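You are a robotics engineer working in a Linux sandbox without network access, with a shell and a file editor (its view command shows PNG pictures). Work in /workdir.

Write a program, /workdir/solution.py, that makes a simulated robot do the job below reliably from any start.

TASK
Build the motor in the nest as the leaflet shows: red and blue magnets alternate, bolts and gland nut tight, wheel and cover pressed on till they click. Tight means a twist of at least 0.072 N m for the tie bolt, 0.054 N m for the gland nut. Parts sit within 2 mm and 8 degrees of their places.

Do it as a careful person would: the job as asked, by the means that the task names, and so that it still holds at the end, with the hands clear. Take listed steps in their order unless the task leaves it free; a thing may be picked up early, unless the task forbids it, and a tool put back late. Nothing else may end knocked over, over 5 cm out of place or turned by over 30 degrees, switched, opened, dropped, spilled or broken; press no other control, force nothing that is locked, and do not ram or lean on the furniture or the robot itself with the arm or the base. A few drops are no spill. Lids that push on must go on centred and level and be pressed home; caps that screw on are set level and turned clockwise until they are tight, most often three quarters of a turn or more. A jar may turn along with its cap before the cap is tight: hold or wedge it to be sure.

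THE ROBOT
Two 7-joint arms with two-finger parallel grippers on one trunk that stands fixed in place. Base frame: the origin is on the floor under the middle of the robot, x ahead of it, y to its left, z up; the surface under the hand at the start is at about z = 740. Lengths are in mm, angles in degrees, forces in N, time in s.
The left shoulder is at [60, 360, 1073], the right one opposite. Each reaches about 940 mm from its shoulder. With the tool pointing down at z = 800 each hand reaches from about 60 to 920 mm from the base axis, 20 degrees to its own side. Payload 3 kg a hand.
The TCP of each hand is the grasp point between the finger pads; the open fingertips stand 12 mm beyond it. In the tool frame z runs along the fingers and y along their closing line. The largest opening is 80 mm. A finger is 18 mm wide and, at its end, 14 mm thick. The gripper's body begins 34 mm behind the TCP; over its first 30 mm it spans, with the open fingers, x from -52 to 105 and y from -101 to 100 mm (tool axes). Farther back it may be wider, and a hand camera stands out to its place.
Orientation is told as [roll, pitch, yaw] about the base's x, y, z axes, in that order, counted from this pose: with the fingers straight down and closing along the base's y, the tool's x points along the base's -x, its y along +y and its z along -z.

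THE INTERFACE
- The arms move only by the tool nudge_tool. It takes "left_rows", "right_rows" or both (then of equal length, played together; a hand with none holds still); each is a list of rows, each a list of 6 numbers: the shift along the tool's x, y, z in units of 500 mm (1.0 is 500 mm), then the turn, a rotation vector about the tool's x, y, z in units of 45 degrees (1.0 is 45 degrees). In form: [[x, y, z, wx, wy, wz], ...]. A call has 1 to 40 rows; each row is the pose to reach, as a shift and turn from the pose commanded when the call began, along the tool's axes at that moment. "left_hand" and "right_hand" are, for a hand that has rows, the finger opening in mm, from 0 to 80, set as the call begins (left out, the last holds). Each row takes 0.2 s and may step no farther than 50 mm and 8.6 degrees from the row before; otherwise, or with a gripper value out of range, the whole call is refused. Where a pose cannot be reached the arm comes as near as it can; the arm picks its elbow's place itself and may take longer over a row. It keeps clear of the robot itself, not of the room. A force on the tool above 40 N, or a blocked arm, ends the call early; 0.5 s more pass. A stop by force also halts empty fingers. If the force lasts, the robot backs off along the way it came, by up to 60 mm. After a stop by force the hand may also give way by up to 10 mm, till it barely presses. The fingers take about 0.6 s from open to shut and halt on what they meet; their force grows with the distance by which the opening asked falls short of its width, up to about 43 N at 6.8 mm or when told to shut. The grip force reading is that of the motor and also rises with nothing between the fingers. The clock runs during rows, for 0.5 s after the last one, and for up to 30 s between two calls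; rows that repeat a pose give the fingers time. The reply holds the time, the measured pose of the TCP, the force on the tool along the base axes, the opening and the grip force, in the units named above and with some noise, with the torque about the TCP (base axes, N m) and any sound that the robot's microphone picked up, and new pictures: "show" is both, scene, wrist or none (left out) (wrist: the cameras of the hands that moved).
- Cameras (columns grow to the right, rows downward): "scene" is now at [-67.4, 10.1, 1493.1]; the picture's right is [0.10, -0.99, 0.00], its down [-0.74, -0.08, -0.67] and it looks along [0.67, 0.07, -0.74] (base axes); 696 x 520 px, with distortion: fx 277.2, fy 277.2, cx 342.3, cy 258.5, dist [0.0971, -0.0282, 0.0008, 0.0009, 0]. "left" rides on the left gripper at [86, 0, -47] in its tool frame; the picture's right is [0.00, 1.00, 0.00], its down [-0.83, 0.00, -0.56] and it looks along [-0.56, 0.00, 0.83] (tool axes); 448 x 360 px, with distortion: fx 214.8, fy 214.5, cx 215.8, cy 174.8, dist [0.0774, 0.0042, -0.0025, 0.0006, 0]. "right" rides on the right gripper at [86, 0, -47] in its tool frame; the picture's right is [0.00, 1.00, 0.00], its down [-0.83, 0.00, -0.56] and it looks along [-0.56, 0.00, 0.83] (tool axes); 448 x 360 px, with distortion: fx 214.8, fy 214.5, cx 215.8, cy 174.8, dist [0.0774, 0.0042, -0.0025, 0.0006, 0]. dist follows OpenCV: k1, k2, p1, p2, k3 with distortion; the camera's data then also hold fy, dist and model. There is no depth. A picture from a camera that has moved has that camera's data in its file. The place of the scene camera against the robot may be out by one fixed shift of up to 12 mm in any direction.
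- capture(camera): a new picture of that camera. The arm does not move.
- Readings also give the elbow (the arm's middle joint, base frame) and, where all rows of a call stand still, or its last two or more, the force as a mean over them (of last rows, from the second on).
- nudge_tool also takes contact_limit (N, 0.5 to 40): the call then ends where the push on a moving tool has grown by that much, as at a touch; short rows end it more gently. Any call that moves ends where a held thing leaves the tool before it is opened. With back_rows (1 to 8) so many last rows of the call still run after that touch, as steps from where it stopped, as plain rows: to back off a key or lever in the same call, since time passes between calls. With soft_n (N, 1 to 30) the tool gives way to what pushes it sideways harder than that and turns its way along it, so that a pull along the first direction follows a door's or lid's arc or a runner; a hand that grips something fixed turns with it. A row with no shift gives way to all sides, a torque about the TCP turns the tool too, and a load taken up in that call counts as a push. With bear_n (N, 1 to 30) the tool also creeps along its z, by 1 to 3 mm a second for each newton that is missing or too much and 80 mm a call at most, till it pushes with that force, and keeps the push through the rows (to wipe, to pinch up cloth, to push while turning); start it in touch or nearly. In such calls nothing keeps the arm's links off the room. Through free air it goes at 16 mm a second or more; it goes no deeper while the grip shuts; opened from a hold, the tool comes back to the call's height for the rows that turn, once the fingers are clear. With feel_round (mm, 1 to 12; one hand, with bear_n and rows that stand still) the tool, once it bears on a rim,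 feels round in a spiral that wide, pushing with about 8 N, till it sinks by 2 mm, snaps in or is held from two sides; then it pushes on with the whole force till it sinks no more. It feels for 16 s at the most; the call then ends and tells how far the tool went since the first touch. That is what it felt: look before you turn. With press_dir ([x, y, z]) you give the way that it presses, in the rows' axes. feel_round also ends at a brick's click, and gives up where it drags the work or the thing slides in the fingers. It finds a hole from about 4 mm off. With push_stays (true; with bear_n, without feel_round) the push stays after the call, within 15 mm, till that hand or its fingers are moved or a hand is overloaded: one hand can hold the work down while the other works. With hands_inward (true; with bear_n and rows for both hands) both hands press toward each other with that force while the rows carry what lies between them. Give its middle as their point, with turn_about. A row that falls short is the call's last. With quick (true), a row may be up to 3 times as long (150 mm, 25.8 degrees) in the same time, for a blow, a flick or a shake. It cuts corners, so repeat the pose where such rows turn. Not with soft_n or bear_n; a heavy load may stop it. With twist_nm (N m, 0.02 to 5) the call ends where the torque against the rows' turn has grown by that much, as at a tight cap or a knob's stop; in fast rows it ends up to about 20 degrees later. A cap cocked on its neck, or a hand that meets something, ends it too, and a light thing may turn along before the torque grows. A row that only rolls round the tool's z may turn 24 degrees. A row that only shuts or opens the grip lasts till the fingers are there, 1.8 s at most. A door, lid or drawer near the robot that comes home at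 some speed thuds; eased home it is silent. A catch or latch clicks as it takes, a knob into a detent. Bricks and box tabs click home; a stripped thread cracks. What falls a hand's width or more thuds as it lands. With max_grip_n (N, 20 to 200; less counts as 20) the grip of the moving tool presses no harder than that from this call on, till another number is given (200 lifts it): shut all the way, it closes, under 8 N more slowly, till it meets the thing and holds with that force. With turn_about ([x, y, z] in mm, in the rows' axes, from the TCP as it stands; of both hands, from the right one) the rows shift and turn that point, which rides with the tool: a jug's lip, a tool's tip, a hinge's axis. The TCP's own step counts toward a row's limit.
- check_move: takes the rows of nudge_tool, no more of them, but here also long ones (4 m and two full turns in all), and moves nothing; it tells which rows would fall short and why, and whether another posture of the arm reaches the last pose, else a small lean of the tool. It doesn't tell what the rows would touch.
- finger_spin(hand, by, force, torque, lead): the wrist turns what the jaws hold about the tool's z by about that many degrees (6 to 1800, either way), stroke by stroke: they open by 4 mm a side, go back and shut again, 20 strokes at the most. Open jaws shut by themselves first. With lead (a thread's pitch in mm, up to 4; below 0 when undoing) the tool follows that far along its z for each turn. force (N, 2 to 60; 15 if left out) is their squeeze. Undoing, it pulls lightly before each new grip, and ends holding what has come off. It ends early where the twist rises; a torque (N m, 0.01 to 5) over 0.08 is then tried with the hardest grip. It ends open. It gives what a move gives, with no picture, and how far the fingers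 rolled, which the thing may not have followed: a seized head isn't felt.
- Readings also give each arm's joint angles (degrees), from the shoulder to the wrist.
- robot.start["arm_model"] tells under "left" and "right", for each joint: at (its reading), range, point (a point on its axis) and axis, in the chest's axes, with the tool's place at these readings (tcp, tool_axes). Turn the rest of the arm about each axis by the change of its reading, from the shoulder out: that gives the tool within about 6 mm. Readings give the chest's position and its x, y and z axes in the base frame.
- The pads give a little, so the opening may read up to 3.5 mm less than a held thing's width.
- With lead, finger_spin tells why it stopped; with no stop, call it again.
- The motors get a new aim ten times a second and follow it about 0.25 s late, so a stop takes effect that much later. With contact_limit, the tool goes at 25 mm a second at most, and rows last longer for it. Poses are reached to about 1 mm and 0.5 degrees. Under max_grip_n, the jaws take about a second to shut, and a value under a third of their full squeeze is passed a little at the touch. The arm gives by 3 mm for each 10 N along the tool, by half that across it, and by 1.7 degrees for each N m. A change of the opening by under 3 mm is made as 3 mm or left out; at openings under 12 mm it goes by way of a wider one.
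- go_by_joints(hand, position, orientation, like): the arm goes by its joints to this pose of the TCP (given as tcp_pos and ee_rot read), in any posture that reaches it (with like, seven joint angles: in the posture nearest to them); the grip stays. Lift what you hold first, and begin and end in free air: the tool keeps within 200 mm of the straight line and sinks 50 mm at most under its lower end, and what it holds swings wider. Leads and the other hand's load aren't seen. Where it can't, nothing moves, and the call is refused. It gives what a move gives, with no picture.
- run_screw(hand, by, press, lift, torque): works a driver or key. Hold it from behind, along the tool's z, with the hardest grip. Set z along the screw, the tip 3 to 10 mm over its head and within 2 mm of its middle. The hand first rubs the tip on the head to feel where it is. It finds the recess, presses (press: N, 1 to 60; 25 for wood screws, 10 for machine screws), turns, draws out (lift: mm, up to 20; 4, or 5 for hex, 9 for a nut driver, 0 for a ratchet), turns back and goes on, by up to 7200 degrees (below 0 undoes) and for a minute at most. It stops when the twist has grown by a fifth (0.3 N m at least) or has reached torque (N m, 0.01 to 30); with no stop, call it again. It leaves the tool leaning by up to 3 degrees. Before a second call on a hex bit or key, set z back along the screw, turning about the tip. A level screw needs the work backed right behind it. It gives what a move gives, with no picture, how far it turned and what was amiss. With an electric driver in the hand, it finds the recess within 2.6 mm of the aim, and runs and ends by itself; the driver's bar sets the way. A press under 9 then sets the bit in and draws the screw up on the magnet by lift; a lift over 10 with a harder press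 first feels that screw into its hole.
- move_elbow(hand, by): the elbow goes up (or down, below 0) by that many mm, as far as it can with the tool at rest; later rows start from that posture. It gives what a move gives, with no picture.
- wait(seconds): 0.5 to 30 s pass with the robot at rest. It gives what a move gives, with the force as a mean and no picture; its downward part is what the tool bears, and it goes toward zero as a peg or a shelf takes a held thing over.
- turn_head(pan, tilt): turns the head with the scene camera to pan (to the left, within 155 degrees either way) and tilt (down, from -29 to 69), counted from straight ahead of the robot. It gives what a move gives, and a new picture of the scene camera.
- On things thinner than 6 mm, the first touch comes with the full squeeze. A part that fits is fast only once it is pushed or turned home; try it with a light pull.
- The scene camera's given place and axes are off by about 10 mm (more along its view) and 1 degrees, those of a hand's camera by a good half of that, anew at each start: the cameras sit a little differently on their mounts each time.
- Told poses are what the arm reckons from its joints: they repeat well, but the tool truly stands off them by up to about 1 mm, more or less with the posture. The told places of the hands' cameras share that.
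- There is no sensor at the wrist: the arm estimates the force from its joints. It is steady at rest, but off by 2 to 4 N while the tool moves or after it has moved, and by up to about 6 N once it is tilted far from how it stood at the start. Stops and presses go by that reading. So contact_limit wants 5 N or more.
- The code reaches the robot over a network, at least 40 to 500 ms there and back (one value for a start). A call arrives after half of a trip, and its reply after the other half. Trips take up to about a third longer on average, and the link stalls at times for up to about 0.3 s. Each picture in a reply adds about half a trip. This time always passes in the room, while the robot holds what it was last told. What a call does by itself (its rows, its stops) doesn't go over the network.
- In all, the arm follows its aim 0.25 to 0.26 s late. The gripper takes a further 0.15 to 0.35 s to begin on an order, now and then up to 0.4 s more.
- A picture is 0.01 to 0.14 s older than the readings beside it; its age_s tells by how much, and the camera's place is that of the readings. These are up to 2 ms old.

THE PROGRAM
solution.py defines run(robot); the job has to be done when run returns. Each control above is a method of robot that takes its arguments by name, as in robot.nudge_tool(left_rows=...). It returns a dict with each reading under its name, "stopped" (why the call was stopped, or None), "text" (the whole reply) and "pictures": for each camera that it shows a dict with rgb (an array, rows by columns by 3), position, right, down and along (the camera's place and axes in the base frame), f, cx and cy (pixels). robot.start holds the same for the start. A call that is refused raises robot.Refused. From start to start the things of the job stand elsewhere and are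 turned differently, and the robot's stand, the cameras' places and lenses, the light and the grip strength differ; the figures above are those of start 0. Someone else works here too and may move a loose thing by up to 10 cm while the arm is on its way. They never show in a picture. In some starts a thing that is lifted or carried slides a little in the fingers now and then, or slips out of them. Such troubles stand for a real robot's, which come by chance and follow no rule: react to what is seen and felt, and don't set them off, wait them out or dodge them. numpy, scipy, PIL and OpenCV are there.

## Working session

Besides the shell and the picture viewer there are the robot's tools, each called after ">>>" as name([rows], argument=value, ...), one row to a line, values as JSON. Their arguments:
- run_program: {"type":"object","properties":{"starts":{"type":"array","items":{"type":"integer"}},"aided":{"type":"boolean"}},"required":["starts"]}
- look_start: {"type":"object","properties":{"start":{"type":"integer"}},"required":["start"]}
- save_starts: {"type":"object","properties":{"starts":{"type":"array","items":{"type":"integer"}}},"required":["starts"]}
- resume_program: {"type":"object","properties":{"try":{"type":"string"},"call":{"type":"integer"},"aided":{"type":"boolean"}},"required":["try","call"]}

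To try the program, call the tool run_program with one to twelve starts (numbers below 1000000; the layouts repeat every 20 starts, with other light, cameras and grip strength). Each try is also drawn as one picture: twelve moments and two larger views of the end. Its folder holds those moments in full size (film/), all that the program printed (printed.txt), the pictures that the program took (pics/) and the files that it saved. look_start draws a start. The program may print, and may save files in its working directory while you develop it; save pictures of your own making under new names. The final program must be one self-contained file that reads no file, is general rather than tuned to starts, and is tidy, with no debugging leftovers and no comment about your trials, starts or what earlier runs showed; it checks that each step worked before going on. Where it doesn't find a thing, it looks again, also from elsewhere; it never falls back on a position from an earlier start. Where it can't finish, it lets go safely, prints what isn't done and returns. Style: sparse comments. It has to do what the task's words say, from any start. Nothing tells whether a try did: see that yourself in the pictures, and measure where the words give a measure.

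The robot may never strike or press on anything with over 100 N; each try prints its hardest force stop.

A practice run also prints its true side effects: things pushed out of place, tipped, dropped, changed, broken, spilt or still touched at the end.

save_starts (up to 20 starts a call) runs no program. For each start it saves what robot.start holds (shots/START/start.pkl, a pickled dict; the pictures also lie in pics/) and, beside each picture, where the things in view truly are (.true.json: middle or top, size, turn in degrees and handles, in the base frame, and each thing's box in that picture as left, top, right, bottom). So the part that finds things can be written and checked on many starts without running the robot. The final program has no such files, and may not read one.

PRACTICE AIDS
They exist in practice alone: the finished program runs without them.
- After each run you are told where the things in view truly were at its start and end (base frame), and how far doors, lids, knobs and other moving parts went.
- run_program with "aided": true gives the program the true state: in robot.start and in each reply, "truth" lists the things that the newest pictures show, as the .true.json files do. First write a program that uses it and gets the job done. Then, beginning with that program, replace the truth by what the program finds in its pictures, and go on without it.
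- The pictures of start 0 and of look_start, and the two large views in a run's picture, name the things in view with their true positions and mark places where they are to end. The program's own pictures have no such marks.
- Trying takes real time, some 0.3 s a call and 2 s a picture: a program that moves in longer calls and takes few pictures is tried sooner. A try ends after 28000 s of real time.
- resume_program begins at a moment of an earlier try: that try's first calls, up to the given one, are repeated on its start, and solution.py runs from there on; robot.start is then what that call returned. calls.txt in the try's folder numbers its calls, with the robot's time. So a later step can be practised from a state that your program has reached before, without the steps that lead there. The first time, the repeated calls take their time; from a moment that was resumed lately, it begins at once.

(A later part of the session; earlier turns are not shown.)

```bash
cd /workdir; cat dev/v5_sight.py
```

```text
# ---------------------------------------------------------------- seeing

LEVELS = (2, 4.5, 7, 10, 14, *range(18, 160, 4))


def attitudes(part, cloud, upright):
    """The turns in which to try the part on a cloud."""
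    period = part.plug[1] if part.plug else part.period
    level = [pose(yaw=a) for a in range(0, period or 1, 10)]
    if upright:
        return level
    offsets = cloud - cloud.mean(0)
    x, y, z = np.linalg.eigh(offsets.T @ offsets)[1][:, -1]
    along, slope = np.degrees(np.arctan2(y, x)), np.degrees(np.arccos(np.clip(z, -1, 1)))
    axes = [(along + a, 88.2 if part.shape is BOLT else 90) for a in range(0, 180 if part.flips else 360, 12)]
    axes += [(along, slope), (along + 180, 180 - slope)]
    axes += [(a, tilt) for a in range(0, 360, 30) for tilt in ((25, 55) if part.flips else (25, 55, 125, 155))]
    turns = [pose(yaw=a, pitch=tilt) @ pose(yaw=spin) for a, tilt in axes
             for spin in range(0, period or 1, 90 if tilt == 90 or period > 90 else 30)]
    return turns + level + ([] if part.flips else [R @ pose(roll=180) for R in level])


class Sight(Bench):
    def find_nest(self):
        """A first place for the nest, from the pale fixtures on the green mat in the scene camera's picture."""
        g = lattice(450, 6.0)
        tops = np.max([np.where(s.outline.outside(g) < -3, s.z1, 0) for shape in FIXTURES for s in shape.slabs], 0)
        gap = np.min([s.outline.outside(g) for shape in FIXTURES for s in shape.slabs], 0)
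        pale, green = (g + tops[:, None] * UP)[tops > 0][::4], g[(gap > 8) & (gap < 30) & (g[:, 0] < 60)][::8]
        shifts = lattice(260, 5.0) + (640, 50, TABLE)
        for pan, tilt in ((0, 48), (12, 42), (-12, 54)):
            view = View(self.robot.turn_head(pan=pan, tilt=tilt)["pictures"]["scene"])
            red = view.tint[..., 0] - np.median(sample(view.tint[..., 0], view.project(shifts[None, ::7])))
            red, found = np.clip(red / 0.25, 0, 1), []
            for yaw in range(-12, 13, 3):
                on, off = (sample(red, view.project(shifts[:, None] + apply(pose(yaw=yaw), p))).mean(1) for p in (pale, green))
                found.append(((on - off).max(), *shifts[(on - off).argmax()], yaw))
            score, *place = max(found)
            if score > 0.45:
                return pose(*place)
        raise Trouble("the nest is not in sight")

    def find_leaflet(self, views):
        """Its foot is where none of the views shows the mat."""
        step, g = 4.0, lattice(520, 4.0)
        bare = np.zeros(len(g), bool)
        for view in views:
            uv = view.project(apply(self.nest, g))
            mat = np.median(view.tint[view.tint[..., 0] < np.percentile(view.tint[..., 0], 25)], 0)
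            bare |= (np.linalg.norm(sample(view.tint, uv) - mat, axis=-1) < 0.12) & view.within(uv)
        bare = bare.reshape(261, 261).T.astype(np.float32)
        inside, outside = (box(200 + d, 210 + d, 200).rim(12)[0] for d in (-4, 4))
        shifts, found = lattice(200, step)[:, :2] + (220, 0), []
        for yaw in range(-30, 31, 2):
            a, b = (sample(bare, (shifts[:, None] + p[p[:, 0] < 120] @ pose(yaw=yaw)[:2, :2].T) / step + 130).mean(1)
                    for p in (outside, inside))
            found.append(((a - b).max(), *shifts[(a - b).argmax()], 0, yaw))
        score, *place = max(found)
        if score > 0.4:
            self.leaflet = self.nest @ pose(*place)

    def on_bench(self, points):
        x, y, _ = np.moveaxis(apply(inv(self.nest), points), -1, 0)
        return (x > -335) & (x < 400) & (np.abs(y) < 628)

    def strangers(self, view):
        """For each pixel: 1 where something unknown shows, -1 on the bare mat or a bare fixture, 0 where it is not told."""
        fixtures = [(shape, self.nest) for shape in FIXTURES]
        known = view.outline(self.things()[len(FIXTURES):] + view.blockers + self.props(), 2)
        known |= view.outline([(NEST_PLATE, self.nest)], 2) & ~view.outline([(Shape(NEST.slabs[1]), self.nest)], -2)
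        near, within = view.outline(fixtures, 3), view.outline(fixtures, -2) & ~known
        uv = np.mgrid[:view.size[1]:4, :view.size[0]:4][::-1].transpose(1, 2, 0) + 1.5
        known |= ~np.kron(self.on_bench(view.on_level(uv, TABLE)).reshape(uv.shape[:2]), np.ones((4, 4), bool))
        bare = ~known & ~near
        mat = np.median(view.tint[bare], 0) if bare.sum() > 3000 else np.array([-0.25, -0.2])
        pale = np.median(view.tint[within], 0) - mat if within.sum() > 300 else np.array([0.3, -0.07])
        off = view.tint - mat
        off -= (near * np.clip(off @ pale / (pale @ pale), 0, 1.1))[..., None] * pale
        return np.where(known, 0, np.where(np.linalg.norm(off, axis=2) > 0.135, 1, -1)).astype(np.int8)

    def lumps(self, views, centre, span, step, heights):
        """Clouds of points, largest first, at which the views agree that something unknown stands."""
        points = lattice(span, step, heights) + (*centre[:2], TABLE)
        masks = [cv2.dilate(self.strangers(view).astype(np.float32), np.ones((2, 2))) for view in views]

        def votes(q):
            return np.array([sample(mask, uv) * view.within(uv) for mask, view, uv in
                             ((m, v, v.project(q)) for m, v in zip(masks, views))])

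        kept = np.concatenate([(votes(q) > 0.4).sum(0) >= 2 for q in np.array_split(points, 20)]) & self.on_bench(points)
        things = self.things() + self.props()
        for shape, T in things:
            kept[kept] = shape.distance(apply(inv(T), points[kept])) > 1
        q = points[kept]
        vote = votes(q)
        for row, view in zip(vote, views):
            row[row != 0] *= unhidden(q[row != 0], view.camera[:3, 3], things)
        kept[kept] = (vote > 0.4).sum(0) >= 2 + 3 * (vote < -0.6).sum(0)
        side = int(np.sqrt(len(points) / len(heights)))
        labels, count = ndimage.label(kept.reshape(side, side, -1), np.ones((3, 3, 3)))
        clouds = [points[kept][labels.ravel()[kept] == i + 1] for i in range(count)]
        return sorted(clouds, key=len, reverse=True)

    def overview(self, arm, height=300):
        """Pictures of this arm's half of the bench."""
        self.send_home(self.other(arm))
        views = []
        for x, y, turn in ((-200, 130, 0), (-200, 400, 0), (60, 420, 0), (80, 130, 0), (-30, 330, -90), (-30, 250, 90)):
            T = pose(*apply(self.nest, (x, arm.sign * y, height)), turn * arm.sign) @ DOWN
            views.append(self.look(arm, arm.drawn_in(T, 12), 80))
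        return views

    def calibrate(self, arm):
        """Finds how the hand's camera sits, and the nest as this arm sees it; returns an overview."""
        self.send_home(self.other(arm))
        views = []
        for turn, height, ahead, tip in ((0, 230, -60, 0), (0, 160, -15, 0), (95, 160, -15, 0), (-80, 160, -15, 0),
                                         (-80, 175, -15, 20), (-80, 175, -15, -18), (-170, 160, -15, 0), (-170, 215, 20, 0)):
            centre = pose(*self.nest[:2, 3], TABLE + 40, arm.bearing(self.nest) + arm.sign * turn)
            views.append(self.look(arm, arm.drawn_in(centre @ pose(pitch=tip) @ pose(ahead, 0, height - 40) @ DOWN), 80))
            if len(views) == 1 and arm is self.arms[0]:
                self.nest = scan(views, NEST, [self.nest], lattice(66, 2.0), blur=1.6)[0][1]
        marks = np.array([(0, 0, 40), (40, 40, 40), (-40, 40, 40), (0, -40, 40)])
        seen = [view.project(apply(scan([view], NEST, [self.nest], lattice(26, 2.0), blur=1.6)[0][1], marks)) for view in views]
        sigma = np.array([6, 6, 6, 0.8, 0.8, 0.8, 20, 20, 0.7, 3])

        def place(x, view):
            return inv(view.told @ twist(x[:6])) @ self.nest @ pose(*x[6:])

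        def misfit(x):
            return np.concatenate([(v.pixels(apply(place(x, v), marks)) - uv).ravel() / 2 for v, uv in zip(views, seen)]
                                  + [x / sigma])

        first = least_squares(misfit, np.zeros(10), loss="cauchy").x
        first = refine(views, NEST, place, np.zeros(10), sigma / 4, (), (7, 5, 4, 3, 2), first, 0.15).x
        overview = self.overview(arm)
        fit = refine(views + overview, NEST, place, np.zeros(10), sigma / 4, (), (3, 2, 1.5, 1.5), first, 0.15)
        if fit.score < 0.4:
            raise Trouble(f"the {arm.side} camera could not be checked against the nest")
        arm.fix, found = twist(fit.x[:6]), self.nest @ pose(*fit.x[6:])
        if arm is self.arms[0]:
            self.nest = shifted(found, z=TABLE - found[2, 3])
        change = self.nest[:3, 3] - found[:3, 3]
        arm.shift, arm.bias = arm.shift + change, arm.bias - change
        for view in overview:
            view.correct(arm.fix, change)
        return overview

    def look_round(self, point, height, count, *without):
        """Views of the point from up to four sides, by the arm that is best placed."""
        arm = min(self.arms, key=lambda a: np.linalg.norm(a.shoulder - point) + 0.15 * np.linalg.norm(a.tool[:3, 3] - point))
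        self.send_home(self.other(arm))
        facing = arm.bearing(pose(*point))
        return [self.look(arm, self.viewpoint(arm, point, facing + arm.sign * turn, height, 22, *without), 80)
                for turn in ((0, -90, -170, 85) if count < 4 else (85, 0, -90, -170))[:count]]

    def recognise(self, part, views, cloud, upright):
        """The pose at the cloud in which the part matches the views best."""
        centre, others = cloud.mean(0), self.around(cloud.mean(0), part)
        masks = [self.strangers(view) for view in views]
        blobs = [view.outline([(Shape(Slab(hull(cloud), cloud[:, 2].min(), cloud[:, 2].max())), np.eye(4))], 3) & (mask > 0)
                 for view, mask in zip(views, masks)]

        def worth(score, T):
            skin = apply(T, part.shape.skin(4))
            buried = np.any([skin[:, 2] < TABLE - 3] + [shape.distance(apply(inv(T), skin)) < -2 for shape, T in others], 0)
            shown = np.concatenate([view.outline([(part.shape, T)], 2)[blob] for view, blob in zip(views, blobs)])
            return score * (1 if upright else min(1, 0.2 + shown.sum() / max(1, len(shown)))) - buried.mean()

        def tumbled(T):
            fit = settle(views, part.shape, T, (2, 2, 2, 8, 8, 8), others, windows=(5, 4, 3, 2, 1.5, 1.5))
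            fit.score -= 0.06
            return fit

        poses = np.array([pose(*centre) @ R @ pose(*-part.shape.middle) for R in attitudes(part, cloud, upright)])
        poses[:, 2, 3] += TABLE - spread(poses, part.shape.points)[..., 2].min(1)
        ups = self.rise(spread(poses, part.shape.skin(6)), -2, 0, part)
        poses = [*poses, *(shifted(T, z=up) for T, up in zip(poses, ups) if up > 1.5)]
        found = scan(views, part.shape, poses, lattice(24 if upright else 10, 1.5), others)
        found = [T for _, T in sorted(found[:200], key=lambda pair: -worth(*pair))]
        resting = [T for T in found if abs(wrap(tilt_of(T), 90)) < 2][:2 if upright else 6]
        fits = [settle(views, part.shape, T, (2, 2, 0.2, 0.6, 0.6, 5), others) for T in resting]
        if not upright:
            fits += [tumbled(T) for T in found[:6]]
            best = max(fits, key=lambda fit: worth(fit.score, fit.pose)).pose
            for T in (best, best @ part.flip):
                spins = [T @ pose(yaw=a) for a in range(0, part.plug[1] if part.plug else part.period or 1, 10)]
                fits.append(tumbled(scan(views, part.shape, spins, lattice(2, 1, range(-2, 3)), others)[0][1]))
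        most = max(1, *(fit.count for fit in fits))
        for fit in fits:
            fit.score = worth(min(fit.score, 0.3 + (fit.score - 0.3) * fit.count / most), fit.pose)
        best = max(fits, key=lambda fit: fit.score)
        told = np.concatenate([mask[view.outline([(part.shape, best.pose)])] for view, mask in zip(views, masks)])
        best.score *= min(1, 3 * (told > 0).sum() / max(30, (told != 0).sum()))
        return best

    def examine(self, cloud):
        """Views from close by of a thing that may lie anyhow, and its cloud as they show it."""
        for _ in range(2):
            centre = cloud.mean(0)
            views = self.look_round(centre, 150, 3)
            cloud = max(self.lumps(views, centre, 90, 2.5, LEVELS) or [cloud],
                        key=lambda near: np.exp(-np.linalg.norm(near - centre, axis=1) / 15).sum())
            if np.linalg.norm(cloud.mean(0) - centre) < 25:
                break
        return views, cloud

    def identify(self, parts, clouds, views, upright):
        """Looks at one cloud after another till each of the parts has turned up; returns those that have not."""
        fits, best = [], []
        for cloud in clouds:
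            try:
                close, cloud = (self.look_round(np.r_[cloud.mean(0)[:2], TABLE + 15], 200, 2), cloud) if upright else self.examine(cloud)
            except Trouble:
                continue
            fits.append([(self.recognise(part, close, cloud, upright), close) for part in parts])
            scores = np.array([[fit.score for fit, _ in row] for row in fits])
            best = [(parts[j], *fits[i][j]) for i, j in zip(*linear_sum_assignment(scores, True))
                    if scores[i, j] > (0.36 if upright else 0.28)]
            if len(best) == len(parts) and min(fit.score for _, fit, _ in best) > 0.5:
                break
        for part, fit, _ in best:
            part.pose, part.lost = fit.pose, False
        for part, _, close in best:
            if part.plug:
                part.oriented = upright
                part.oriented = self.orient(part, close + views)
        return [part for part in parts if part.pose is None or part.lost]

    def orient(self, part, views):
        """Turns the part's pose to where its white connector shows; false if the views do not tell. A board that shows none
        lies upside down."""
        middle, period = part.plug
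        spot = np.array([(0, y, z) for y in (-4, 0, 4) for z in (-2, 2)]) + middle
        others = [(Shape(part.shape.slabs[0]), part.pose), *self.around(part.middle, part)]
        flips = [np.eye(4)] if part.oriented else [np.eye(4), part.flip]

        def shine(T):
            rgb = np.vstack([view.colours(apply(T, spot), others, view.image) for view in views])
            return max(1.0, np.median(2 * rgb[:, 0] - rgb[:, 1])) if len(rgb) > 3 else 0.0

        faces = sorted((max((part.pose @ pose(yaw=turn) @ F for F in flips), key=shine) for turn in range(0, 360, period)), key=shine)
        least, *_, second, first = map(shine, faces)
        sure = first > (1.25 * second + 4 if least else 1.8 * second + 10)
        if sure:
            part.pose = faces[-1]
        elif least and part.shape is BOARD and not part.oriented:
            part.pose = faces[-1] @ part.flip
        return sure

    def redness(self, views, points):
        """Well over 0 where these points look red, well under 0 where they look blue."""
        tints = np.vstack([view.colours(points, (), view.tint) for view in views])
        return float(np.median(tints @ (1, -1))) if len(tints) else 0.0

    def in_slot(self, magnet, views):
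        """Whether the magnet's end shows in its colour, flush with the rotor."""
        rotor = self.parts["rotor"].pose
        grey = apply(rotor, [(*c, 77.3) for d in (8, 9, 10) for c in corners(d)])
        end = apply(self.goal(magnet), [(x, 0, 30.3) for x in range(-3, 4)])
        views = [view for view in views if unhidden(end[3:4], view.camera[:3, 3], [(Shape(*ROTOR.slabs[-2:]), rotor)])[0]]
        return bool(views) and (self.redness(views, end) - self.redness(views, grey) - 0.05) * magnet.colour > 0.25

    def follow(self, part, views, others):
        """Corrects the pose of a part in the motor, which may have been pushed or turned a little."""
        turns = [part.pose @ pose(yaw=a) for a in (range(-21, 22, 3) if part.shape is ROTOR else (0,))]
        found = scan(views, part.shape, turns, lattice(1, 0.5), others)
        T = max(found, key=lambda f: f[0] - 0.001 * abs(yaw_of(inv(part.pose) @ f[1])))[1]
        fit = settle(views, part.shape, T, (0.4, 0.4, 0.3, 0.5, 0.5, 2), others, windows=(3, 2, 1.5, 1.5))
        if fit.score > 0.3 and fit.count > 60:
            part.pose = shifted(fit.pose, z=part.pose[2, 3] - fit.pose[2, 3])

    def survey(self):
        self.stand_back()
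        self.nest = self.find_nest()
        views = [view for arm in self.arms for view in self.calibrate(arm)]
        self.find_leaflet(views)
        for part in self.parts.values():
            part.pose = None if part.home is None else self.nest @ part.home
        missing = [part for part in self.parts.values() if part.pose is None]
        for height in (None, 340, 270):
            views = [view for arm in self.arms for view in self.overview(arm, height)] if height else views
            clouds = self.lumps(views, self.nest[:3, 3], 640, 4, (3, 9, 16, 26, 40, 56, 72))[:len(missing) + 5]
            clouds[:len(missing)] = sorted(clouds[:len(missing)], key=lambda cloud: cloud[0, 1])
            missing = self.identify(missing, clouds, views, height != 270)
            if not missing:
                return
        raise Trouble(f"the {missing[0].name} was not found")

    def find(self, part):
        """Looks for a lost part: round where it was last, then all over the bench."""
        last = part.pose
        middle = apply(last, part.shape.middle)
        try:
            views = self.look_round(np.r_[middle[:2], TABLE + 20], 210, 4, part)
            for place in (part.seat, part.home):
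                part.pose = last if place is None else self.goal(part) if place is part.seat else self.nest @ place
                slotted = part.shape is MAGNET and place is part.seat
                if place is not None and np.linalg.norm((part.middle - middle)[:2]) < 70 and (
                        self.in_slot(part, views) if slotted else self.confirm(part, views, 3, 0.5)):
                    part.lost = False
                    return
            for span, step, height in ((150, 2.5, 0), (640, 4, 300), (640, 4, 260)):
                part.pose = None
                if height:
                    views = [view for arm in self.arms for view in self.overview(arm, height)]
                clouds = self.lumps(views, self.nest[:3, 3] if height else middle, span, step,
                                    LEVELS[:5] + LEVELS[5:21:2] if height else LEVELS)
                if not self.identify([part], clouds[:5], views, False):
                    return
        finally:
            part.pose = last if part.lost else part.pose
        raise Trouble(f"the {part.name} was not found")

    def face(self, part):
        """The point of the part to aim the camera at."""
        points = apply(part.pose, part.shape.points)
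        return np.r_[part.middle[:2], max(part.middle[2], points[:, 2].max() - 20)]

    def confirm(self, part, views, span, least=0.3, keep=False):
        """Corrects the part's pose from the views; false if they do not show it within the span. With keep, the pose
        stays, and a part that other things hide passes."""
        others = self.around(part.middle, part)
        turns = np.arange(-(span // 3), span // 3 + 1) * span / 2.5 if part.period and part.shape.radius > 20 and span > 3 else (0,)
        T = scan(views, part.shape, [part.pose @ pose(yaw=a) for a in turns], lattice(span, 1.0), others)[0][1]
        fit = settle(views, part.shape, T, (1.5, 1.5, 0.5, 0.6, 0.6, 3), others, windows=(3, 2, 1.5, 1.5))
        if fit.score > least and not keep:
            part.pose = fit.pose
        return fit.score > least or keep and fit.count < 30

    def check_grasp(self, arm, view, doubt=False):
        """Corrects the grasp for what the part has moved in the fingers; false if the view does not show it there."""
        shape, others = arm.part.shape, self.around(arm.load[:3, 3])

        def fitted(grasp, sigma):
            fit = refine([view], shape, lambda x, _: inv(view.camera) @ view.tool @ twist(x) @ inv(grasp), np.zeros(6), sigma,
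                         others, (3, 2, 1.5, 1.5), slack=0.15)
            fit.pose = grasp @ inv(twist(fit.x))
            return fit

        tight, pads = (0.25, 0.3, 1.0, 0.7, 1.2, 0.5), lattice(8, 4)[:, [0, 2, 1]] + (0, 0, 3.5)
        fits = [fitted(arm.grasp, tight)]
        if doubt or fits[0].score < 0.4:
            for pitches, aside, most, sigma in ((range(-45, 46, 3), 12, 6, (1, 0.3, 1, 0.7, 2, 0.5)), ((0,), 0, 1, tight)):
                turns = [view.tool @ pose(pitch=a) @ inv(arm.taken) for a in pitches]
                slides = np.array([(x, 0, z) for x in range(-aside, aside + 1) for z in range(-5, 32)]) @ view.tool[:3, :3].T
                grasps = [inv(T) @ view.tool for _, T in scan([view], shape, turns, slides, others)[:most]]
                fits += [fitted(G, sigma) for G in grasps if shape.distance(apply(G, pads)).min() < 0.5]

        def worth(fit):
            moved = np.abs(untwist(inv(arm.taken) @ fit.pose))
            tipped = min(0.012 * moved[4], 0.08 + 0.002 * moved[4]) * (1 + (fit.score < 0.55))
            price = 0.06 * (fit is not fits[0]) + 0.02 * min(5, moved[0]) + tipped
            return fit.score * min(1, fit.count / max(1, fits[0].count)) ** 0.5 - price

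        best = max(fits, key=worth)
        old, new = (apply(inv(G), shape.points) for G in (arm.grasp, best.pose))
        moved = (np.linalg.norm(new - old, axis=1) > 1 + 0.008 * np.linalg.norm(old, axis=1)).any()
        if worth(best) > 0.25 and (moved or doubt):
            arm.grasp = best.pose
        self.verdict = best, fits[1:]
        return worth(best) > 0.25
```

```bash
cd /workdir; cat dev/x1.py | head -60; cat dev/x7.py; cat dev/lg.py; cat dev/dv.py; ls runs/037_start342 | head -20; wc -l runs/037_start*/log.txt
```

```text
def setup(robot):
    robot=Spy(robot,N0); job=JOB[0]=Job(robot)
    if STATE: restore(job,STATE)
    return job
def main(job, last=99):
    steps = job.steps()[getattr(job,'done',0):last]
    if STATE or job.persist(job.survey, tries=2):
        while steps and job.persist(*steps[0][:2]): steps.pop(0)
    if job.nest is not None: job.persist(job.withdraw, tries=3)
    say("not done: " + steps[0][1].name if steps else "the motor is built", f"t={job.robot.t:.0f}")
DROP=set(); FLIP=set(); RNG=[None]
_travel=Bench.travel
def travel(job, arm, T, gap=None, **o):
    if arm.part and arm.part.name in DROP and apart(arm.target,T)>60:
        DROP.discard(arm.part.name); arm.lift_elbow()
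        rows=job.route(arm,T,arm.gap); k=min(int(RNG[0].integers(6,10) if arm.part.shape in (BOLT,DRIVER) else RNG[0].integers(3,8)),len(rows)-3)
        arm.play(rows[:k]); part,arm.part=arm.part,None
        arm.play(rows[k:k+2],gap=arm.hold.girth+12)
        part.pose,part.lost=arm.load,True
        raise Trouble(f'DROPPED {part.name} row {k} of {len(rows)} at {rel(job,part.pose)}')
    return _travel(job,arm,T,gap,**o)
Bench.travel=travel
def flipped_takeovers(job, part, grasp, hold):
    G, holds, _, _ = grasps(part, False)
    for i in np.flatnonzero((G[:,2,2] > 0.999) & (holds == part.holds[-1 if part.shape is STATOR else 0])):
        room = hand_gap(grasp, hold.girth + 7, [G[i] @ pose(z=-d) for d in (0, 15, 40)], holds[i].girth + 13).min()
        if room > 6.5: yield grasp, G[i], holds[i], room
_insert=Job.insert
def insert(job, arm):
    part=arm.part
    if part.name in FLIP:
        FLIP.discard(part.name); print('TURNING OVER',part.name)
        job.takeovers=lambda *a: flipped_takeovers(job,*a); job.placements=lambda *a: ([0.0],None)
        try: ok=job.hand_over(arm)
        finally: del job.takeovers, job.placements
        if ok:
            job.set_aside(job.other(arm)); part.lost=True
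            raise Trouble(f'DROPPED {part.name} row 0 turned over')
    return _insert(job,arm)
Job.insert=insert
ODDS=dict(flange=0,bearing=0,rotor=.3,magnet=.04,ring=0,stator=0,washer=0,shield=0,bolt=.3,driver=.3,board=0,wheel=0,cover=0,nut=0)
TURNS=dict(flange=.25,ring=.35,stator=.3,shield=.35,board=.45,cover=.4,nut=.45)
def run(robot):
  try:
    job=setup(robot); RNG[0]=np.random.default_rng(int(robot.start['pictures']['scene']['rgb'].astype(int).sum()))
    DROP.update(k for k in job.parts if RNG[0].random()<ODDS[tn(k)]); FLIP.update(k for k in job.parts if RNG[0].random()<TURNS.get(tn(k),0))
    say('drops:',', '.join(k for k in job.parts if k in DROP),'| flips:',', '.join(k for k in job.parts if k in FLIP))
    job.persist(job.survey,tries=2); failed=[]
    for step,part,_ in job.steps():
        if part.name in failed or step.__name__ in ('tighten','put_away') and 'driver' in failed: continue
        try: ok=job.persist(step,part,tries=5)
        except RuntimeError: ok=False; print('TIME LIMIT')
        except Exception as e: ok=False; traceback.print_exc(file=_LOG); say('ERR',repr(e))
        if not ok:
            part=job.parts['driver'] if step.__name__=='tighten' else part
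            failed.append(part.name); say('FAILED',part.name,f't={job.robot.t:.0f}')
            if part.name in ('flange','rotor','stator','shield','cover'): break
            job.persist(job.withdraw,tries=2)
            if part.lost: part.pose=None
    job.persist(job.withdraw,tries=2); say('end',failed,f't={job.robot.t:.0f}')
  except Exception as e: traceback.print_exc(file=_LOG); say('ERR',repr(e))
import sys,re
out=[];cur=[]
for l in open(sys.argv[1]):
    if l.startswith('## state'): continue
    if l.startswith('=='): out.append(cur);cur=[]
    cur.append(l.rstrip())
out.append(cur)
for c in out[1:]:
    t='\n'.join(c)
    if re.search(sys.argv[2],t):
        for l in c:
            if re.search(r'sealed bearing \[0. 0.\] \[44',l): continue
            l=re.sub(r'stopped in row \d+ \((left|right) hand\): ','',l).replace('; the commanded pose is now the measured one','').replace('nudge_tool','').replace('tool went since the first touch','went')
            l=re.sub(r' +',' ',l); l=re.sub(r'force \[[^]]*\]','',l)
            print(l[:150])
import pickle,os,glob,time
from PIL import Image, ImageDraw
HERE='/workdir/dev'
for f in sorted(f for f in os.listdir(HERE) if f[0]=='v' and f[1].isdigit() and f.endswith('.py')):
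    exec(compile(open(os.path.join(HERE,f)).read(),f,'exec'))
np.set_printoptions(precision=2,suppress=True,linewidth=170)
def fmt(T): return f"({T[0,3]:.1f},{T[1,3]:.1f},{T[2,3]:.1f} y{yaw_of(T if T[2,2]>-.5 else T@DOWN):.1f} t{tilt_of(T):.1f})"
def rdir(run): return glob.glob(f'/workdir/runs/{run}*')[0]
def load(run,n):
    d=pickle.load(open(f'{rdir(run)}/view_{n:04d}.pkl','rb'))
    rgb=d['rgb'] if 'rgb' in d else cv2.imdecode(d['png'],1)
    t=d['told']
    v=View(dict(rgb=rgb,f=d['f'][0],fy=d['f'][1],cx=d['c'][0],cy=d['c'][1],dist=d['dist'],right=t[:3,0],down=t[:3,1],along=t[:3,2],position=t[:3,3]))
    v.camera=d['camera']; v.tool=d['tool']; v.blockers=[(fingers(round(d['gap']),1.0),v.tool)]; v.d=d; v.n=n
    return v
def numbers(run): return sorted(int(f[-8:-4]) for f in glob.glob(f'{rdir(run)}/view_*.pkl'))
class Fake:
    Refused=Exception
    def __init__(s,n=16): s.start=pickle.load(open(f'/workdir/shots/{n}/start.pkl','rb'))
def job_at(v,layout=16):
    job=Job(Fake(layout)); job.nest=v.d['nest']
    for k,T in v.d['poses'].items(): job.parts[k].pose=T
    return job
def overlay(view,items,others=(),scale=4,half=None,lab='',gain=1.2,size=None,dots=True):
    pts=[visible_edges(view,sh,inv(view.camera)@T,others)[3] for sh,T in items]
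    uv=np.vstack(pts+[view.project(apply(items[0][1],items[0][0].middle)[None])]); c=(uv.min(0)+uv.max(0))/2
    if half is None: half=int((uv.max(0)-uv.min(0)).max()/2+10)
    if size: scale=size/(2*half)
    u0,v0=np.round(c-half).astype(int)
    im=Image.fromarray(np.clip(view.image*gain,0,255).astype('uint8')).crop((u0,v0,u0+2*half,v0+2*half)).resize((int(2*half*scale),)*2,Image.BICUBIC)
    d=ImageDraw.Draw(im)
    for p,col in zip(pts if dots else [],[(255,0,255),(0,255,255),(255,255,0),(255,0,0)]*3):
        for u,v in (p-(u0,v0)+.5)*scale: d.rectangle([u-.5,v-.5,u+.5,v+.5],fill=col)
    im=im.rotate(180); ImageDraw.Draw(im).text((3,3),lab,fill=(255,255,0)); return im
def whole(v,lab='',gain=1.1,scale=1):
    im=Image.fromarray(np.clip(v.image*gain,0,255).astype('uint8')).rotate(180); im=im.resize((int(im.size[0]*scale),int(im.size[1]*scale))); ImageDraw.Draw(im).text((3,3),lab or str(getattr(v,'n','')),fill=(255,255,0)); return im
def grid(ims,cols,out='/tmp/a.png'):
    w=max(i.size[0] for i in ims);h=max(i.size[1] for i in ims); W=Image.new('RGB',(w*min(cols,len(ims)),h*((len(ims)+cols-1)//cols)))
    for i,m in enumerate(ims): W.paste(m,((i%cols)*w,i//cols*h))
    W.save(out)
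def dims(views,shape,T,others=(),window=2):
    A={}
    for v in views:
        Q=inv(v.camera)@T; P,N,ids,uv,n=visible_edges(v,shape,Q,others)
        r,w=nearest_edges(v,uv,n,window)
        a=((v.pixels(apply(Q,P+.01*N))-uv)*n).sum(1)/.01; b=((v.pixels(apply(Q,P+[0,0,.01]))-uv)*n).sum(1)/.01
        for i in set(ids):
            k=ids==i; A.setdefault(i,[]).append(np.c_[a[k],b[k],r[k],w[k],np.hypot(P[k,0],P[k,1]),P[k,2]])
    for i in sorted(A):
        M=np.vstack(A[i]); s=np.zeros(2)
        for _ in range(8):
            w=M[:,3]/(1+((M[:,2]-M[:,:2]@s)/.6)**2)**2; s=np.linalg.solve(M[:,:2].T@(M[:,:2]*w[:,None])+np.eye(2)*.5,M[:,:2].T@(w*M[:,2]))
        print(f'   curve {i} r~{M[:,4].mean():.1f} z~{M[:,5].mean():.1f} n={len(M)} dr={s[0]:+.2f} dz={s[1]:+.2f} w={M[:,3].mean():.2f} fit={w.mean():.2f}')
LOOSE=('flange','stator','shield','rotor','wheel','cover','gland nut')
LAY=pickle.load(open(HERE+'/layouts.pkl','rb')); NESTS=pickle.load(open(HERE+'/nests.pkl','rb'))
def true_pose(layout,name):
    x,y,z,a=LAY[layout][name.split()[-1]]; return pose(x,y,z,a+(90 if name=='stator' else 0))
def survey_runs(): return [os.path.basename(d) for d in sorted(glob.glob('/workdir/runs/02[45]_*'))]
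def survey_data(run):
    L=open(rdir(run)+'/log.txt').read().splitlines()
    close=[(np.array([float(x) for x in l[l.index('[')+1:l.index(']')].split()]),[int(x) for x in l[l.index(']')+1:].split()]) for l in L if l.startswith('close')]
    ns=numbers(run); return ns[8:14]+ns[22:28],close
def layout_job(lay):
    job=Job(Fake(lay)); job.nest=pose(*NESTS[lay]); job.leaflet=job.nest@pickle.load(open(HERE+'/leaflets.pkl','rb'))[lay]
    for k,p in job.parts.items(): p.pose=job.nest@p.home if p.home is not None else true_pose(lay,k)
    for i,s in zip((1,2,3,4),(1,3,0,2)): job.parts[f'magnet {i}'].seat=pose(*SLOTS[s],59,90*(s+1))
    return job
def state_job(run,n):
    d=pickle.load(open(f'{rdir(run)}/state_{n}.pkl','rb')); job=Job(Fake(int(run.split('start')[1])%20))
    for k, v in d['parts'].items(): job.parts[k].__dict__.update(v)
    job.__dict__.update(d['job'])
    for a, s in zip(job.arms, d['arms']):
        a.__dict__.update(s)
        if a.part: a.part = job.parts[a.part]
        if isinstance(a.hold, dict): a.hold = next(h for h in (a.part.holds if a.part else [Hold(1,1)]) if not a.part or h.__dict__==a.hold or h is a.part.holds[-1])
    return job
calls.txt
film
film.png
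log.txt
pics
printed.txt
solution.py
state_102.pkl
state_143.pkl
state_258.pkl
state_274.pkl
state_294.pkl
state_419.pkl
state_429.pkl
state_448.pkl
state_459.pkl
state_476.pkl
state_493.pkl
state_504.pkl
state_533.pkl
   471 runs/037_start342/log.txt
   378 runs/037_start343/log.txt
   373 runs/037_start346/log.txt
   321 runs/037_start347/log.txt
   235 runs/037_start348/log.txt
   209 runs/037_start349/log.txt
   243 runs/037_start351/log.txt
   389 runs/037_start356/log.txt
  2619 total
```

```bash
cd /workdir; cat runs/037_start342/printed.txt | head -30; python3 dev/lg.py runs/037_start342/log.txt 'magnet 1' | head -90
```

```text
drops: rotor, bolt 1, bolt 3 | flips: hall board, gland nut
FAILED magnet 1 t=979
FAILED magnet 4 t=1551
FAILED bolt 1 t=1940
FAILED hall board t=2819
end ['magnet 1', 'magnet 4', 'bolt 1', 'hall board'] t=3112
== fit magnet 1 t=528
 confirm v144 True 0.56 [-0.25 -0.13 -0.03 0.07 0.01 1.08] (-50.2,-116.1,4.0 y1.1 t0.1) TRUE[-51, -116, 19] z4..33 y-90 t0
 redness 1.07
 confirm v145 True 0.8 [-0.2 -0.17 0. -0.15 0. 1.47] (-50.4,-116.3,4.0 y2.5 t0.1) TRUE[-51, -116, 19] z4..33 y-90 t0
 confirm v147 True 0.83 [ 0.18 0.29 0.01 0. 0.04 -1.19] (-50.3,-116.0,4.0 y1.4 t0.1) TRUE[-51, -116, 19] z4..33 y-90 t0
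 confirm v147 True 0.79 [ 0.14 -0.02 0.18 -0.14 0.09 0.45] (-50.3,-116.4,4.2 y3.0 t0.2) TRUE[-51, -116, 19] z4..33 y-90 t0
 gripped right (0.0,0.8,26.9 y90.0 t179.9) lean 0 cost 3 gap 11.0 j [ 21. 42. -4. 105. 4. 34. -77.]
 in hand v151 0.84 0 [-0.04 0.05 0.06 -0.26 -0.56 0.05] load (-0.8,11.7,127.6 y0.7 t0.3) TRUE[-2, 12, 142] z127..157 y-92 t0
 [153 ] row 1 (right): touch
 lowered to 14.9 (0.6,13.1,89.3 y0.7 t0.3) 
 [156 ] the right went: [-0.1, 1.5, -0.2]
 MISSED [ 0.2 3.5 34.6]
 in hand v159 0.86 0.86 [-0.03 0.04 0.06 -0.2 -0.3 0.05] load (-0.5,13.0,125.8 y1.1 t0.2) TRUE[-1, 13, 141] z126..155 y-91 t0
 [161 ] row 1 (right): touch
 lowered to 14.5 (-5.0,12.1,88.9 y22.3 t0.4) 
 [164 ] the right went: [1.4, 0.8, 0.1]
 MISSED [ 2. 0.7 34.3]
 in hand v167 0.8 0.8 [-0.02 0. -0.01 -0.09 -0.03 0.02] load (-5.1,11.5,125.6 y22.1 t0.3) TRUE[-6, 12, 140] z126..155 y-70 t0
 lowered to -0.3 (8.4,8.0,74.1 y-43.9 t0.2) 
 sunk [ 0. -0.4 15. ]
 redness 0.04
 redness 0.03
 inspect v172 False TRUE[7, 8, 74] z59..88 y-135 t0 | base (0.3,0.4,12.0 y-135.1 t0.1)
the magnet 1 does not sit in its place
 redness 0.03
 redness 0.03
 recognise v196 3 0.04 (-58.2,-19.6,47.0 y88.0 t90.2)
 recognise v202 3 0.0 (-59.7,8.9,5.7 y89.2 t23.6)
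 recognise v206 1 0.0 (-62.6,-20.7,10.1 y95.7 t61.1)
 recognise v210 1 0.0 (-62.8,-6.7,9.7 y94.5 t56.8)
 recognise v231 59 0.19 (-59.2,-0.9,5.3 y87.6 t22.8)
the magnet 1 was not found
 redness 0.02
 redness 0.02
TIME LIMIT
```

```bash
cd /workdir; python3 dev/lg.py runs/037_start342/log.txt '== fit rotor|magnet 2|magnet 3' | head -120; cat dev/v2_parts.py
```

```text
== fit rotor t=374
 confirm v103 True 0.75 [-0.13 -0.66 -0.24 -0.21 -0.18 -0.12] (36.2,467.2,0.0 y33.9 t0.4) TRUE[34, 468, 57] z0..115 y124 t0
 confirm v104 True 0.67 [-0.48 -0.14 -0.38 0.08 0.25 0.06] (36.5,468.1,-0.3 y33.9 t0.3) TRUE[34, 468, 57] z0..115 y124 t0
 confirm v104 True 0.65 [-0.08 0.56 0.56 0.14 0.02 0.04] (36.1,467.9,0.6 y33.9 t0.2) TRUE[34, 468, 57] z0..115 y124 t0
 gripped left (-0.2,0.1,93.8 y-30.0 t179.9) lean 0 cost 3 gap 9.2 j [ 4. 44. -10. 90. 10. 47. -7.]
DROPPED rotor row 7 of 23 at (22.0,293.2,27.5 y21.4 t0.1)
 recognise v115 2440 0.46 (23.0,312.2,16.7 y-95.5 t90.2) TRUE[16, 255, 17] z-6..39 y174 t90
 FOUND rotor (23.0,312.2,16.7 y-95.5 t90.2) TRUE[16, 255, 17] z-6..39 y174 t90
 confirm v119 True 0.48 [-0.99 -0.25 -0. -0.23 0.02 -0.32] (23.3,311.9,16.4 y-101.4 t89.9) TRUE[16, 255, 17] z-6..39 y174 t90
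 confirm v120 True 0.58 [-0.25 0.19 -0.03 0.49 -0.05 0.1 ] (23.0,311.1,16.9 y-101.3 t90.4) TRUE[16, 255, 17] z-6..39 y174 t90
 confirm v120 True 0.49 [-0.05 0.07 -0. -0.1 0.01 0.05] (23.2,312.0,16.3 y-101.4 t89.8) TRUE[16, 255, 17] z-6..39 y174 t90
 gripped left (0.3,0.0,56.1 y-0.0 t90.2) lean 6 cost 10 gap 32.0 j [ 7. 54. 7. 83. -6. 49. -80.]
 held v125 0.63 [0.89 0.37 1.99 0.18 1.22 0.46] leans 30.0 60.0 (-320.1,97.8,50.2 y-89.7 t61.1) TRUE[-322, 50, 78] z30..126 y145 t61
 gripped right (0.3,-0.0,94.1 y180.0 t179.9) lean 61 cost 19 gap 9.2 j [ 85. 27. -53. 148. 117. 72. -154.]
 HANDED (-320.3,97.8,50.2 y-89.6 t61.1)
 in hand v137 0.53 0 [-0.05 0.01 0.92 -0.17 0.49 0.03] load (0.1,0.8,61.8 y-179.8 t0.4) TRUE[-2, 1, 119] z61..176 y35 t0
 lowered to 0.7 (0.6,0.1,12.7 y-179.9 t0.3) 
 sunk [0.2 0.4 0.7]
 inspect v143 True 0.51 [ 0.1 0.47 0.15 0.07 -0.02 0.81] | rival 0.51 (0.1,0.6,12.2 y-179.3 t0.1) TRUE[-1, 1, 69] z12..127 y35 t0 | base None
== fit magnet 2 t=982
 confirm v259 True 0.65 [-0.48 0.34 -0.01 0.14 0.01 0.28] (-50.5,-151.6,4.0 y0.3 t0.1) TRUE[-51, -152, 19] z4..33 y-90 t0
 redness 1.09
 confirm v260 True 0.77 [ 0.03 0.45 0.02 -0.26 0.01 1.3 ] (-50.5,-152.2,4.0 y1.6 t0.1) TRUE[-51, -152, 19] z4..33 y-90 t0
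 confirm v261 True 0.85 [ 0.09 -0.23 -0.04 -0.01 0.05 -1.15] (-50.4,-151.5,4.0 y0.4 t0.2) TRUE[-51, -152, 19] z4..33 y-90 t0
 confirm v261 True 0.75 [ 0.02 -0.04 0.41 -0.28 0.02 0.45] (-50.4,-152.4,4.4 y2.0 t0.4) TRUE[-51, -152, 19] z4..33 y-90 t0
 gripped right (0.0,0.2,26.1 y90.0 t179.9) lean 1 cost 3 gap 11.2 j [ -5. 43. 20. 106. -24. 35. -62.]
 in hand v265 0.67 0 [-0.03 0.01 0.22 -0.08 -0.57 0.02] load (-8.0,8.2,127.4 y44.9 t0.1) TRUE[-10, 9, 142] z127..156 y-47 t0
 [267 ] row 1 (right): touch
 lowered to 14.3 (-8.2,8.9,89.4 y44.9 t0.2) 
 lowered to -1.0 (-7.8,8.7,74.1 y44.9 t0.3) 
 sunk [ 0.2 -0. 15.1]
 redness 1.01
 redness 0.03
 inspect v274 True TRUE[-9, 9, 74] z59..88 y-47 t0 | base (-0.7,0.8,12.0 y-136.8 t0.3)
== fit magnet 3 t=1026
 confirm v275 True 0.68 [-0.32 0.24 -0. 0.18 0.02 0.37] (-50.3,-187.7,4.0 y0.4 t0.2) TRUE[-51, -188, 19] z4..33 y-90 t0
 redness -0.95
 confirm v276 True 0.79 [-0.26 -0.34 0.02 -0.32 0. 1.12] (-50.6,-188.1,4.0 y1.5 t0.1) TRUE[-51, -188, 19] z4..33 y-90 t0
 confirm v277 True 0.85 [ 0. -0.49 -0.09 -0.01 0.03 -0.61] (-50.6,-187.6,3.9 y0.9 t0.2) TRUE[-51, -188, 19] z4..33 y-90 t0
 confirm v277 True 0.75 [-0.03 -0.06 0.27 -0.33 0.09 0.55] (-50.6,-188.3,4.3 y2.0 t0.5) TRUE[-51, -188, 19] z4..33 y-90 t0
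 gripped right (-0.0,-0.2,27.3 y90.0 t179.9) lean 0 cost 4 gap 11.0 j [ -1. 40. 12. 109. -15. 32. -71.]
 in hand v281 0.76 0 [-0.03 0.05 0.01 -0.15 -0.44 0.01] load (8.4,9.2,126.4 y-46.6 t0.2) TRUE[8, 9, 141] z126..156 y-138 t0
 [283 ] row 1 (right): touch
 lowered to 15.2 (8.1,9.4,89.3 y-47.1 t0.1) 
 [286 ] the right went: [1.3, 1.4, -0.2]
 MISSED [ 2.3 1.3 35.4]
 in hand v289 0.78 0.79 [-0.02 0.01 -0.15 -0.02 0.14 0.01] load (8.6,8.2,127.2 y-47.0 t0.4) TRUE[8, 9, 142] z127..156 y-138 t0
 lowered to 0.1 (8.4,-6.3,74.3 y-132.4 t0.4) 
 sunk [-0.4 0. 15.4]
 redness -0.81
 redness 0.03
 inspect v294 True TRUE[8, -7, 74] z59..89 y137 t0 | base (0.6,0.7,12.0 y-132.9 t0.2)


# ---------------------------------------------------------------- the kit (mm; z = 0 is a thing's underside)

BOLT_HOLES = corners(23.5)
SLOTS = [(11.8, 0.0), (0.0, 11.8), (-11.8, 0.0), (0.0, -11.8)]

NEST = Shape(Slab(box(61, 61), 0, 6, "t"),
             Slab(box(42.5, 42.5, cut=6), 6, 40, "ts", [(Disc(19.5), 36.2, 41), Disc(5.3)]),
             *(Slab(box(*((4.6, 6.5, s * 35, t * 20.7) if k else (6.5, 4.6, t * 20.7, s * 35))), 40, 45)
               for k in (0, 1) for s in (-1, 1) for t in (-1, 1)),
             marks=[(Disc(19.5), 40), (Disc(5.3), 36.2)], step=2.0)
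FLANGE = Shape(Slab(box(30, 30, cut=3), 3, 10, "ts", [(Disc(13.2), 6, 11), Disc(7)]),
               Slab(Disc(24.7), 10, 13.5, "", [Disc(13.6)]), Slab(Disc(19), 0, 3, "", [Disc(7)]),
               marks=[(Disc(14.2), 13.5), (Disc(7.1), 6), (Disc(24), 13.7), *((Disc(2.2, *c), 10) for c in BOLT_HOLES)],
               under=[(box(30, 30, cut=3), 3), (Disc(19), 0), (Disc(7), 0), *((Disc(2.2, *c), 3) for c in BOLT_HOLES)])
SHIELD = Shape(Slab(box(30, 30, cut=3), 0, 12.3, "ts", [Disc(6)]),
               Slab(Disc(23.9), 12.3, 16.2, "th", [Disc(21.6)]),
               *(Slab(Disc(2.6, *c), 12.3, 17) for c in corners(11.3)),
               *(Slab(Disc(1.3, *c), 17, 23.5) for c in corners(11.3)),
               marks=[(Disc(6), 12.5), *((Disc(2.55, *c), 12.3) for c in BOLT_HOLES)],
               under=[(Disc(13.2), 0), *((Disc(2.55, *c), 0) for c in BOLT_HOLES), (box(30, 30, cut=3), 0)])
ROTOR = Shape(Slab(Disc(3.5), 0, 1.4), Slab(Disc(4.8), 1.4, 40, "sb"), Slab(Disc(6.5), 40, 45), Slab(Disc(16.4), 45, 76.5, "tsb"),
              Slab(Disc(4.8), 76.5, 107, "ts"), Slab(Disc(2.9), 107, 114.6, "ts"), step=1.0,
              marks=[(box(6.2, 2.2, x, y) if y else box(2.2, 6.2, x, y), 76.7) for x, y in SLOTS])
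STATOR = Shape(Slab(box(29.7, 29.7, cut=17), 0, 52, "tsbh", [Disc(24.8)]), Slab(Disc(24.8), 4, 44, "", [Disc(17.5)]),
               Slab(box(2, 8, -32), 30, 42), under=[(Disc(24.8), 0)], step=1.6)
BEARING = Shape(Slab(Disc(12.9), 0.3, 7.9, "tb", [Disc(5)]), marks=[(Disc(10.7), 7.9), (Disc(7.1), 7.9), (Disc(4.95), 7.9)])
RING = Shape(Slab(Disc(16), 0.3, 3, "tb"), Slab(Disc(8), 3, 7.8, "th", [Disc(4.9)]), under=[(Disc(4.9), 0.3)])
WASHER = Shape(Slab(Disc(12), 0, 1.4, "t", [Disc(5.3)]))
MAGNET = Shape(Slab(box(6, 2), 1.2, 28.4, "tsb"), Slab(box(5.2, 1.2), 0, 29.6, "tb"), step=0.7)
BOLT = Shape(Slab(Disc(2.15), 0.6, 66, "s"), Slab(Disc(4.4), 66, 70, "tsb"), step=0.7)
BOLT_HOLE = Shape(Slab(Disc(4), 62, 63, "h", [Disc(2.55)]), step=0.7)
BOARD = Shape(Slab(Disc(20.3), 0, 1.6, "t", [Disc(6.5)]), Slab(box(2.8, 6.2, -16), 1.6, 7.6, "t"),
              marks=[(Disc(3.1, *c), 1.6) for c in corners(11.3)],
              under=[(Disc(20.3), 0), (Disc(6.5), 0), *((Disc(3.1, *c), 0) for c in corners(11.3))])
WHEEL = Shape(Slab(Disc(12), 0, 9, "tsb"), Slab(Disc(6.5), 9, 10, "h", [Disc(3)]), step=1.0)
COVER = Shape(Slab(Disc(26.6), 0, 21.3, "tsb"), Slab(Disc(25), 21.3, 23), Slab(Disc(7.5), 23, 32, "th", [Disc(4.8)]),
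              under=[(Disc(24.3), 0)], step=1.6)
NUT = Shape(Slab(Disc(11.8), 0, 11, "sb"), Slab(Disc(11), 11, 15, "th", [Disc(3.8)]), under=[(Disc(7.7), 0)], step=1.0)
DRIVER = Shape(Slab(Disc(3), 0, 85), Slab(Disc(13), 85, 118), Slab(box(6, 3.3, -24.7), 102, 108, "t"),
               Slab(rounded(20.8, 6), 118, 217, "tsb"), Slab(box(17, 17), 113, 221), step=1.6,
               marks=[(box(5, 1), 221), (box(1, 5), 221)])

# Fixtures in the nest's frame.
TRAY = Shape(Slab(box(22, 110, 80, 298), 0, 8, "t"),
             *(Slab(Disc(r, 80, y), 8, z) for y in (211, 269, 327, 385) for r, z in ((8, 16.8), (4.4, 24))), step=4)
MAGNET_RACK = Shape(Slab(box(16, 72, -50, -170), 0, 16, "t"), step=4)
BOLT_RACK = Shape(Slab(box(14, 72, 105, -145), 0, 46, "t"), step=4)
TOOL_STAND = Shape(Slab(box(35, 95, 100, -350), 0, 70, "t"), step=4)
ROTOR_STAND = Shape(Slab(box(26, 26, 75, 125, cut=5), 0, 44, "th", [Disc(5.3, 75, 125)]), step=2)
BOARD_STAND = Shape(Slab(Disc(21, -35, -310), 0, 6), Slab(Disc(9, -35, -310), 6, 16.8))
FIXTURES = [NEST, TRAY, MAGNET_RACK, BOLT_RACK, TOOL_STAND, ROTOR_STAND, BOARD_STAND]
NEST_PLATE = Shape(NEST.slabs[0])
PROPS = Shape(Slab(Disc(4, 100, -395), 0, 100), Slab(Disc(17, 100, -395), 90, 198), Slab(box(100, 130, 395, 450), 0, 110), step=50)
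WALLS = Shape(Slab(box(900, 50, 0, 705), 0, 900), Slab(box(50, 900, 525, 0), 0, 900), step=50)
LEAFLET = Shape(*(Slab(box(85 - 6.25 * k, 107, 82 + 6.25 * k, y), 0, 19.2 * (k + 1)) for k in range(13) for y in (-107, 107)),
                step=50)


class Hold:
    """Where the jaws can pinch a part: the width there, a point on its axis, how far the TCP stays short of that point,
    the turns of the jaws that suit (None: any) and how far they may sit off the middle. With placing, the part can go
    into the motor from this hold; with ends, the jaws close along its axis, out from it by that much."""

    def __init__(self, width, z, short=0.0, jaws=None, aside=0.0, placing=False, girth=0.0, ends=False, out=0.0):
        self.width, self.short, self.jaws, self.aside, self.placing, self.out = width, short, jaws, aside, placing, out
        self.girth, self.ends, self.frame = max(girth, width), ends, pose(z=z, roll=90 * ends)


class Part:
    """seat and home are poses in the nest's frame; the part looks the same after each period of turn (0: round) and,
    with flips, upside down. Over its seat it meets the motor at the height entry and may be let go below the height
    loose. It is aimed at the part named onto. plug: the middle of its white connector, and its period without that.
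    press: the opening with which the fingertips can press it down."""

    def __init__(self, name, shape, seat, entry, loose, holds, period=0, flips=False, home=None, onto=None, plug=None,
                 press=None):
        self.name, self.shape, self.seat, self.entry, self.loose, self.holds = name, shape, seat, entry, loose, holds
        self.period, self.flips, self.home, self.onto, self.plug, self.press = period, flips, home, onto, plug, press
        body = max(shape.slabs, key=lambda slab: slab.outline.r ** 2 * (slab.z1 - slab.z0))
        self.flip, self.slender = pose(z=body.z0 + body.z1, roll=180), shape.height > 2 * holds[0].width
        self.pose, self.lost, self.oriented, self.fitted, self.fast, self.colour = None, False, True, False, False, 0

    @property
    def middle(self):
        return apply(self.pose, self.shape.middle)


def kit():
    square, eight, wide, flat = (0, 90, 180, 270), range(0, 360, 45), (90, 270), (0, 180)

    def top(*numbers):
        return Hold(*numbers, placing=True)

    def ends(length):
        return Hold(length, length / 2, 8, flat, ends=True)

    def bearing(name, z, entry, loose, short, y, onto):
        return Part(name, BEARING, pose(z=z), entry, loose, [top(25.6, 5.5, short)], 0, True, pose(80, y, 17), onto,
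                    press=13 if onto else 0)

    parts = [
        Part("flange", FLANGE, pose(z=37), 6, 4.5, [top(60, 7, 7, square, 20)], 90),
        bearing("front bearing", 44, 7, 6.2, 9, 211, None),
        Part("rotor", ROTOR, pose(z=12), 40, 5,
             [top(9.6, 94), Hold(32.8, 56), Hold(9.6, 28), Hold(31.5, 60.7, 8, flat, ends=True, out=12)], 90),
        *(Part(f"magnet {i + 1}", MAGNET, None, 30, 18,
               [top(12, 27, 0, wide), Hold(12, 1, 0, wide), Hold(4, 1, 0, flat), ends(29.6)],
               180, True, pose(-50, -116 - 36 * i, 4), "rotor") for i in range(4)),
        Part("balance ring", RING, pose(z=88.5), 38.5, 15, [top(32, 2, 5.5), top(16, 6, 9.8)], home=pose(80, 327, 17),
             onto="rotor", press=13),
        Part("stator", STATOR, pose(z=47.5), 80, 3, [top(59.4, 49, 2, eight), Hold(59.4, 8, 6, eight)], 360,
             plug=((-32, 0, 39), 45)),
        bearing("rear bearing", 97, 30, 12, 6, 269, "rotor"),
        Part("washer", WASHER, pose(z=105), 22, 10, [top(24, 1.2, 6)], 0, True, pose(80, 385, 17), "rotor", press=13),
        Part("shield", SHIELD, pose(z=97.5), 30, 3, [top(60, 9, 6, square, 20)], 90),
        *(Part(f"bolt {i + 1}", BOLT, pose(*c, 47), 63, 24,
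               [Hold(4.4, 55.5, placing=True, girth=8.8), Hold(4.4, 34), Hold(4.4, 12), ends(69.6)],
               home=pose(105, -91 - 36 * i, 4), onto="shield") for i, c in enumerate(BOLT_HOLES)),
        Part("driver", DRIVER, pose(100, -306, 5), 65, 2, [top(42, 199, 0, square), Hold(42, 135, 0, square)], 360,
             home=pose(100, -306, 5)),
        Part("hall board", BOARD, pose(z=114.5), 12.5, 5, [top(40.6, 1.2, 7.5)], 360, home=pose(-35, -310, 17), onto="shield",
             plug=((-16, 0, 5), 90)),
        Part("wheel", WHEEL, pose(z=119), 8, 4.5, [top(24, 6.5, 7.7)], flips=True, onto="rotor", press=0),
        Part("cover", COVER, pose(z=110), 20, 3.2, [top(53.2, 17, 2)], onto="shield", press=0),
        Part("gland nut", NUT, pose(z=137), 6, 4.6, [top(23.6, 10, 4)], onto="cover"),
    ]
    return {p.name: p for p in parts}
```

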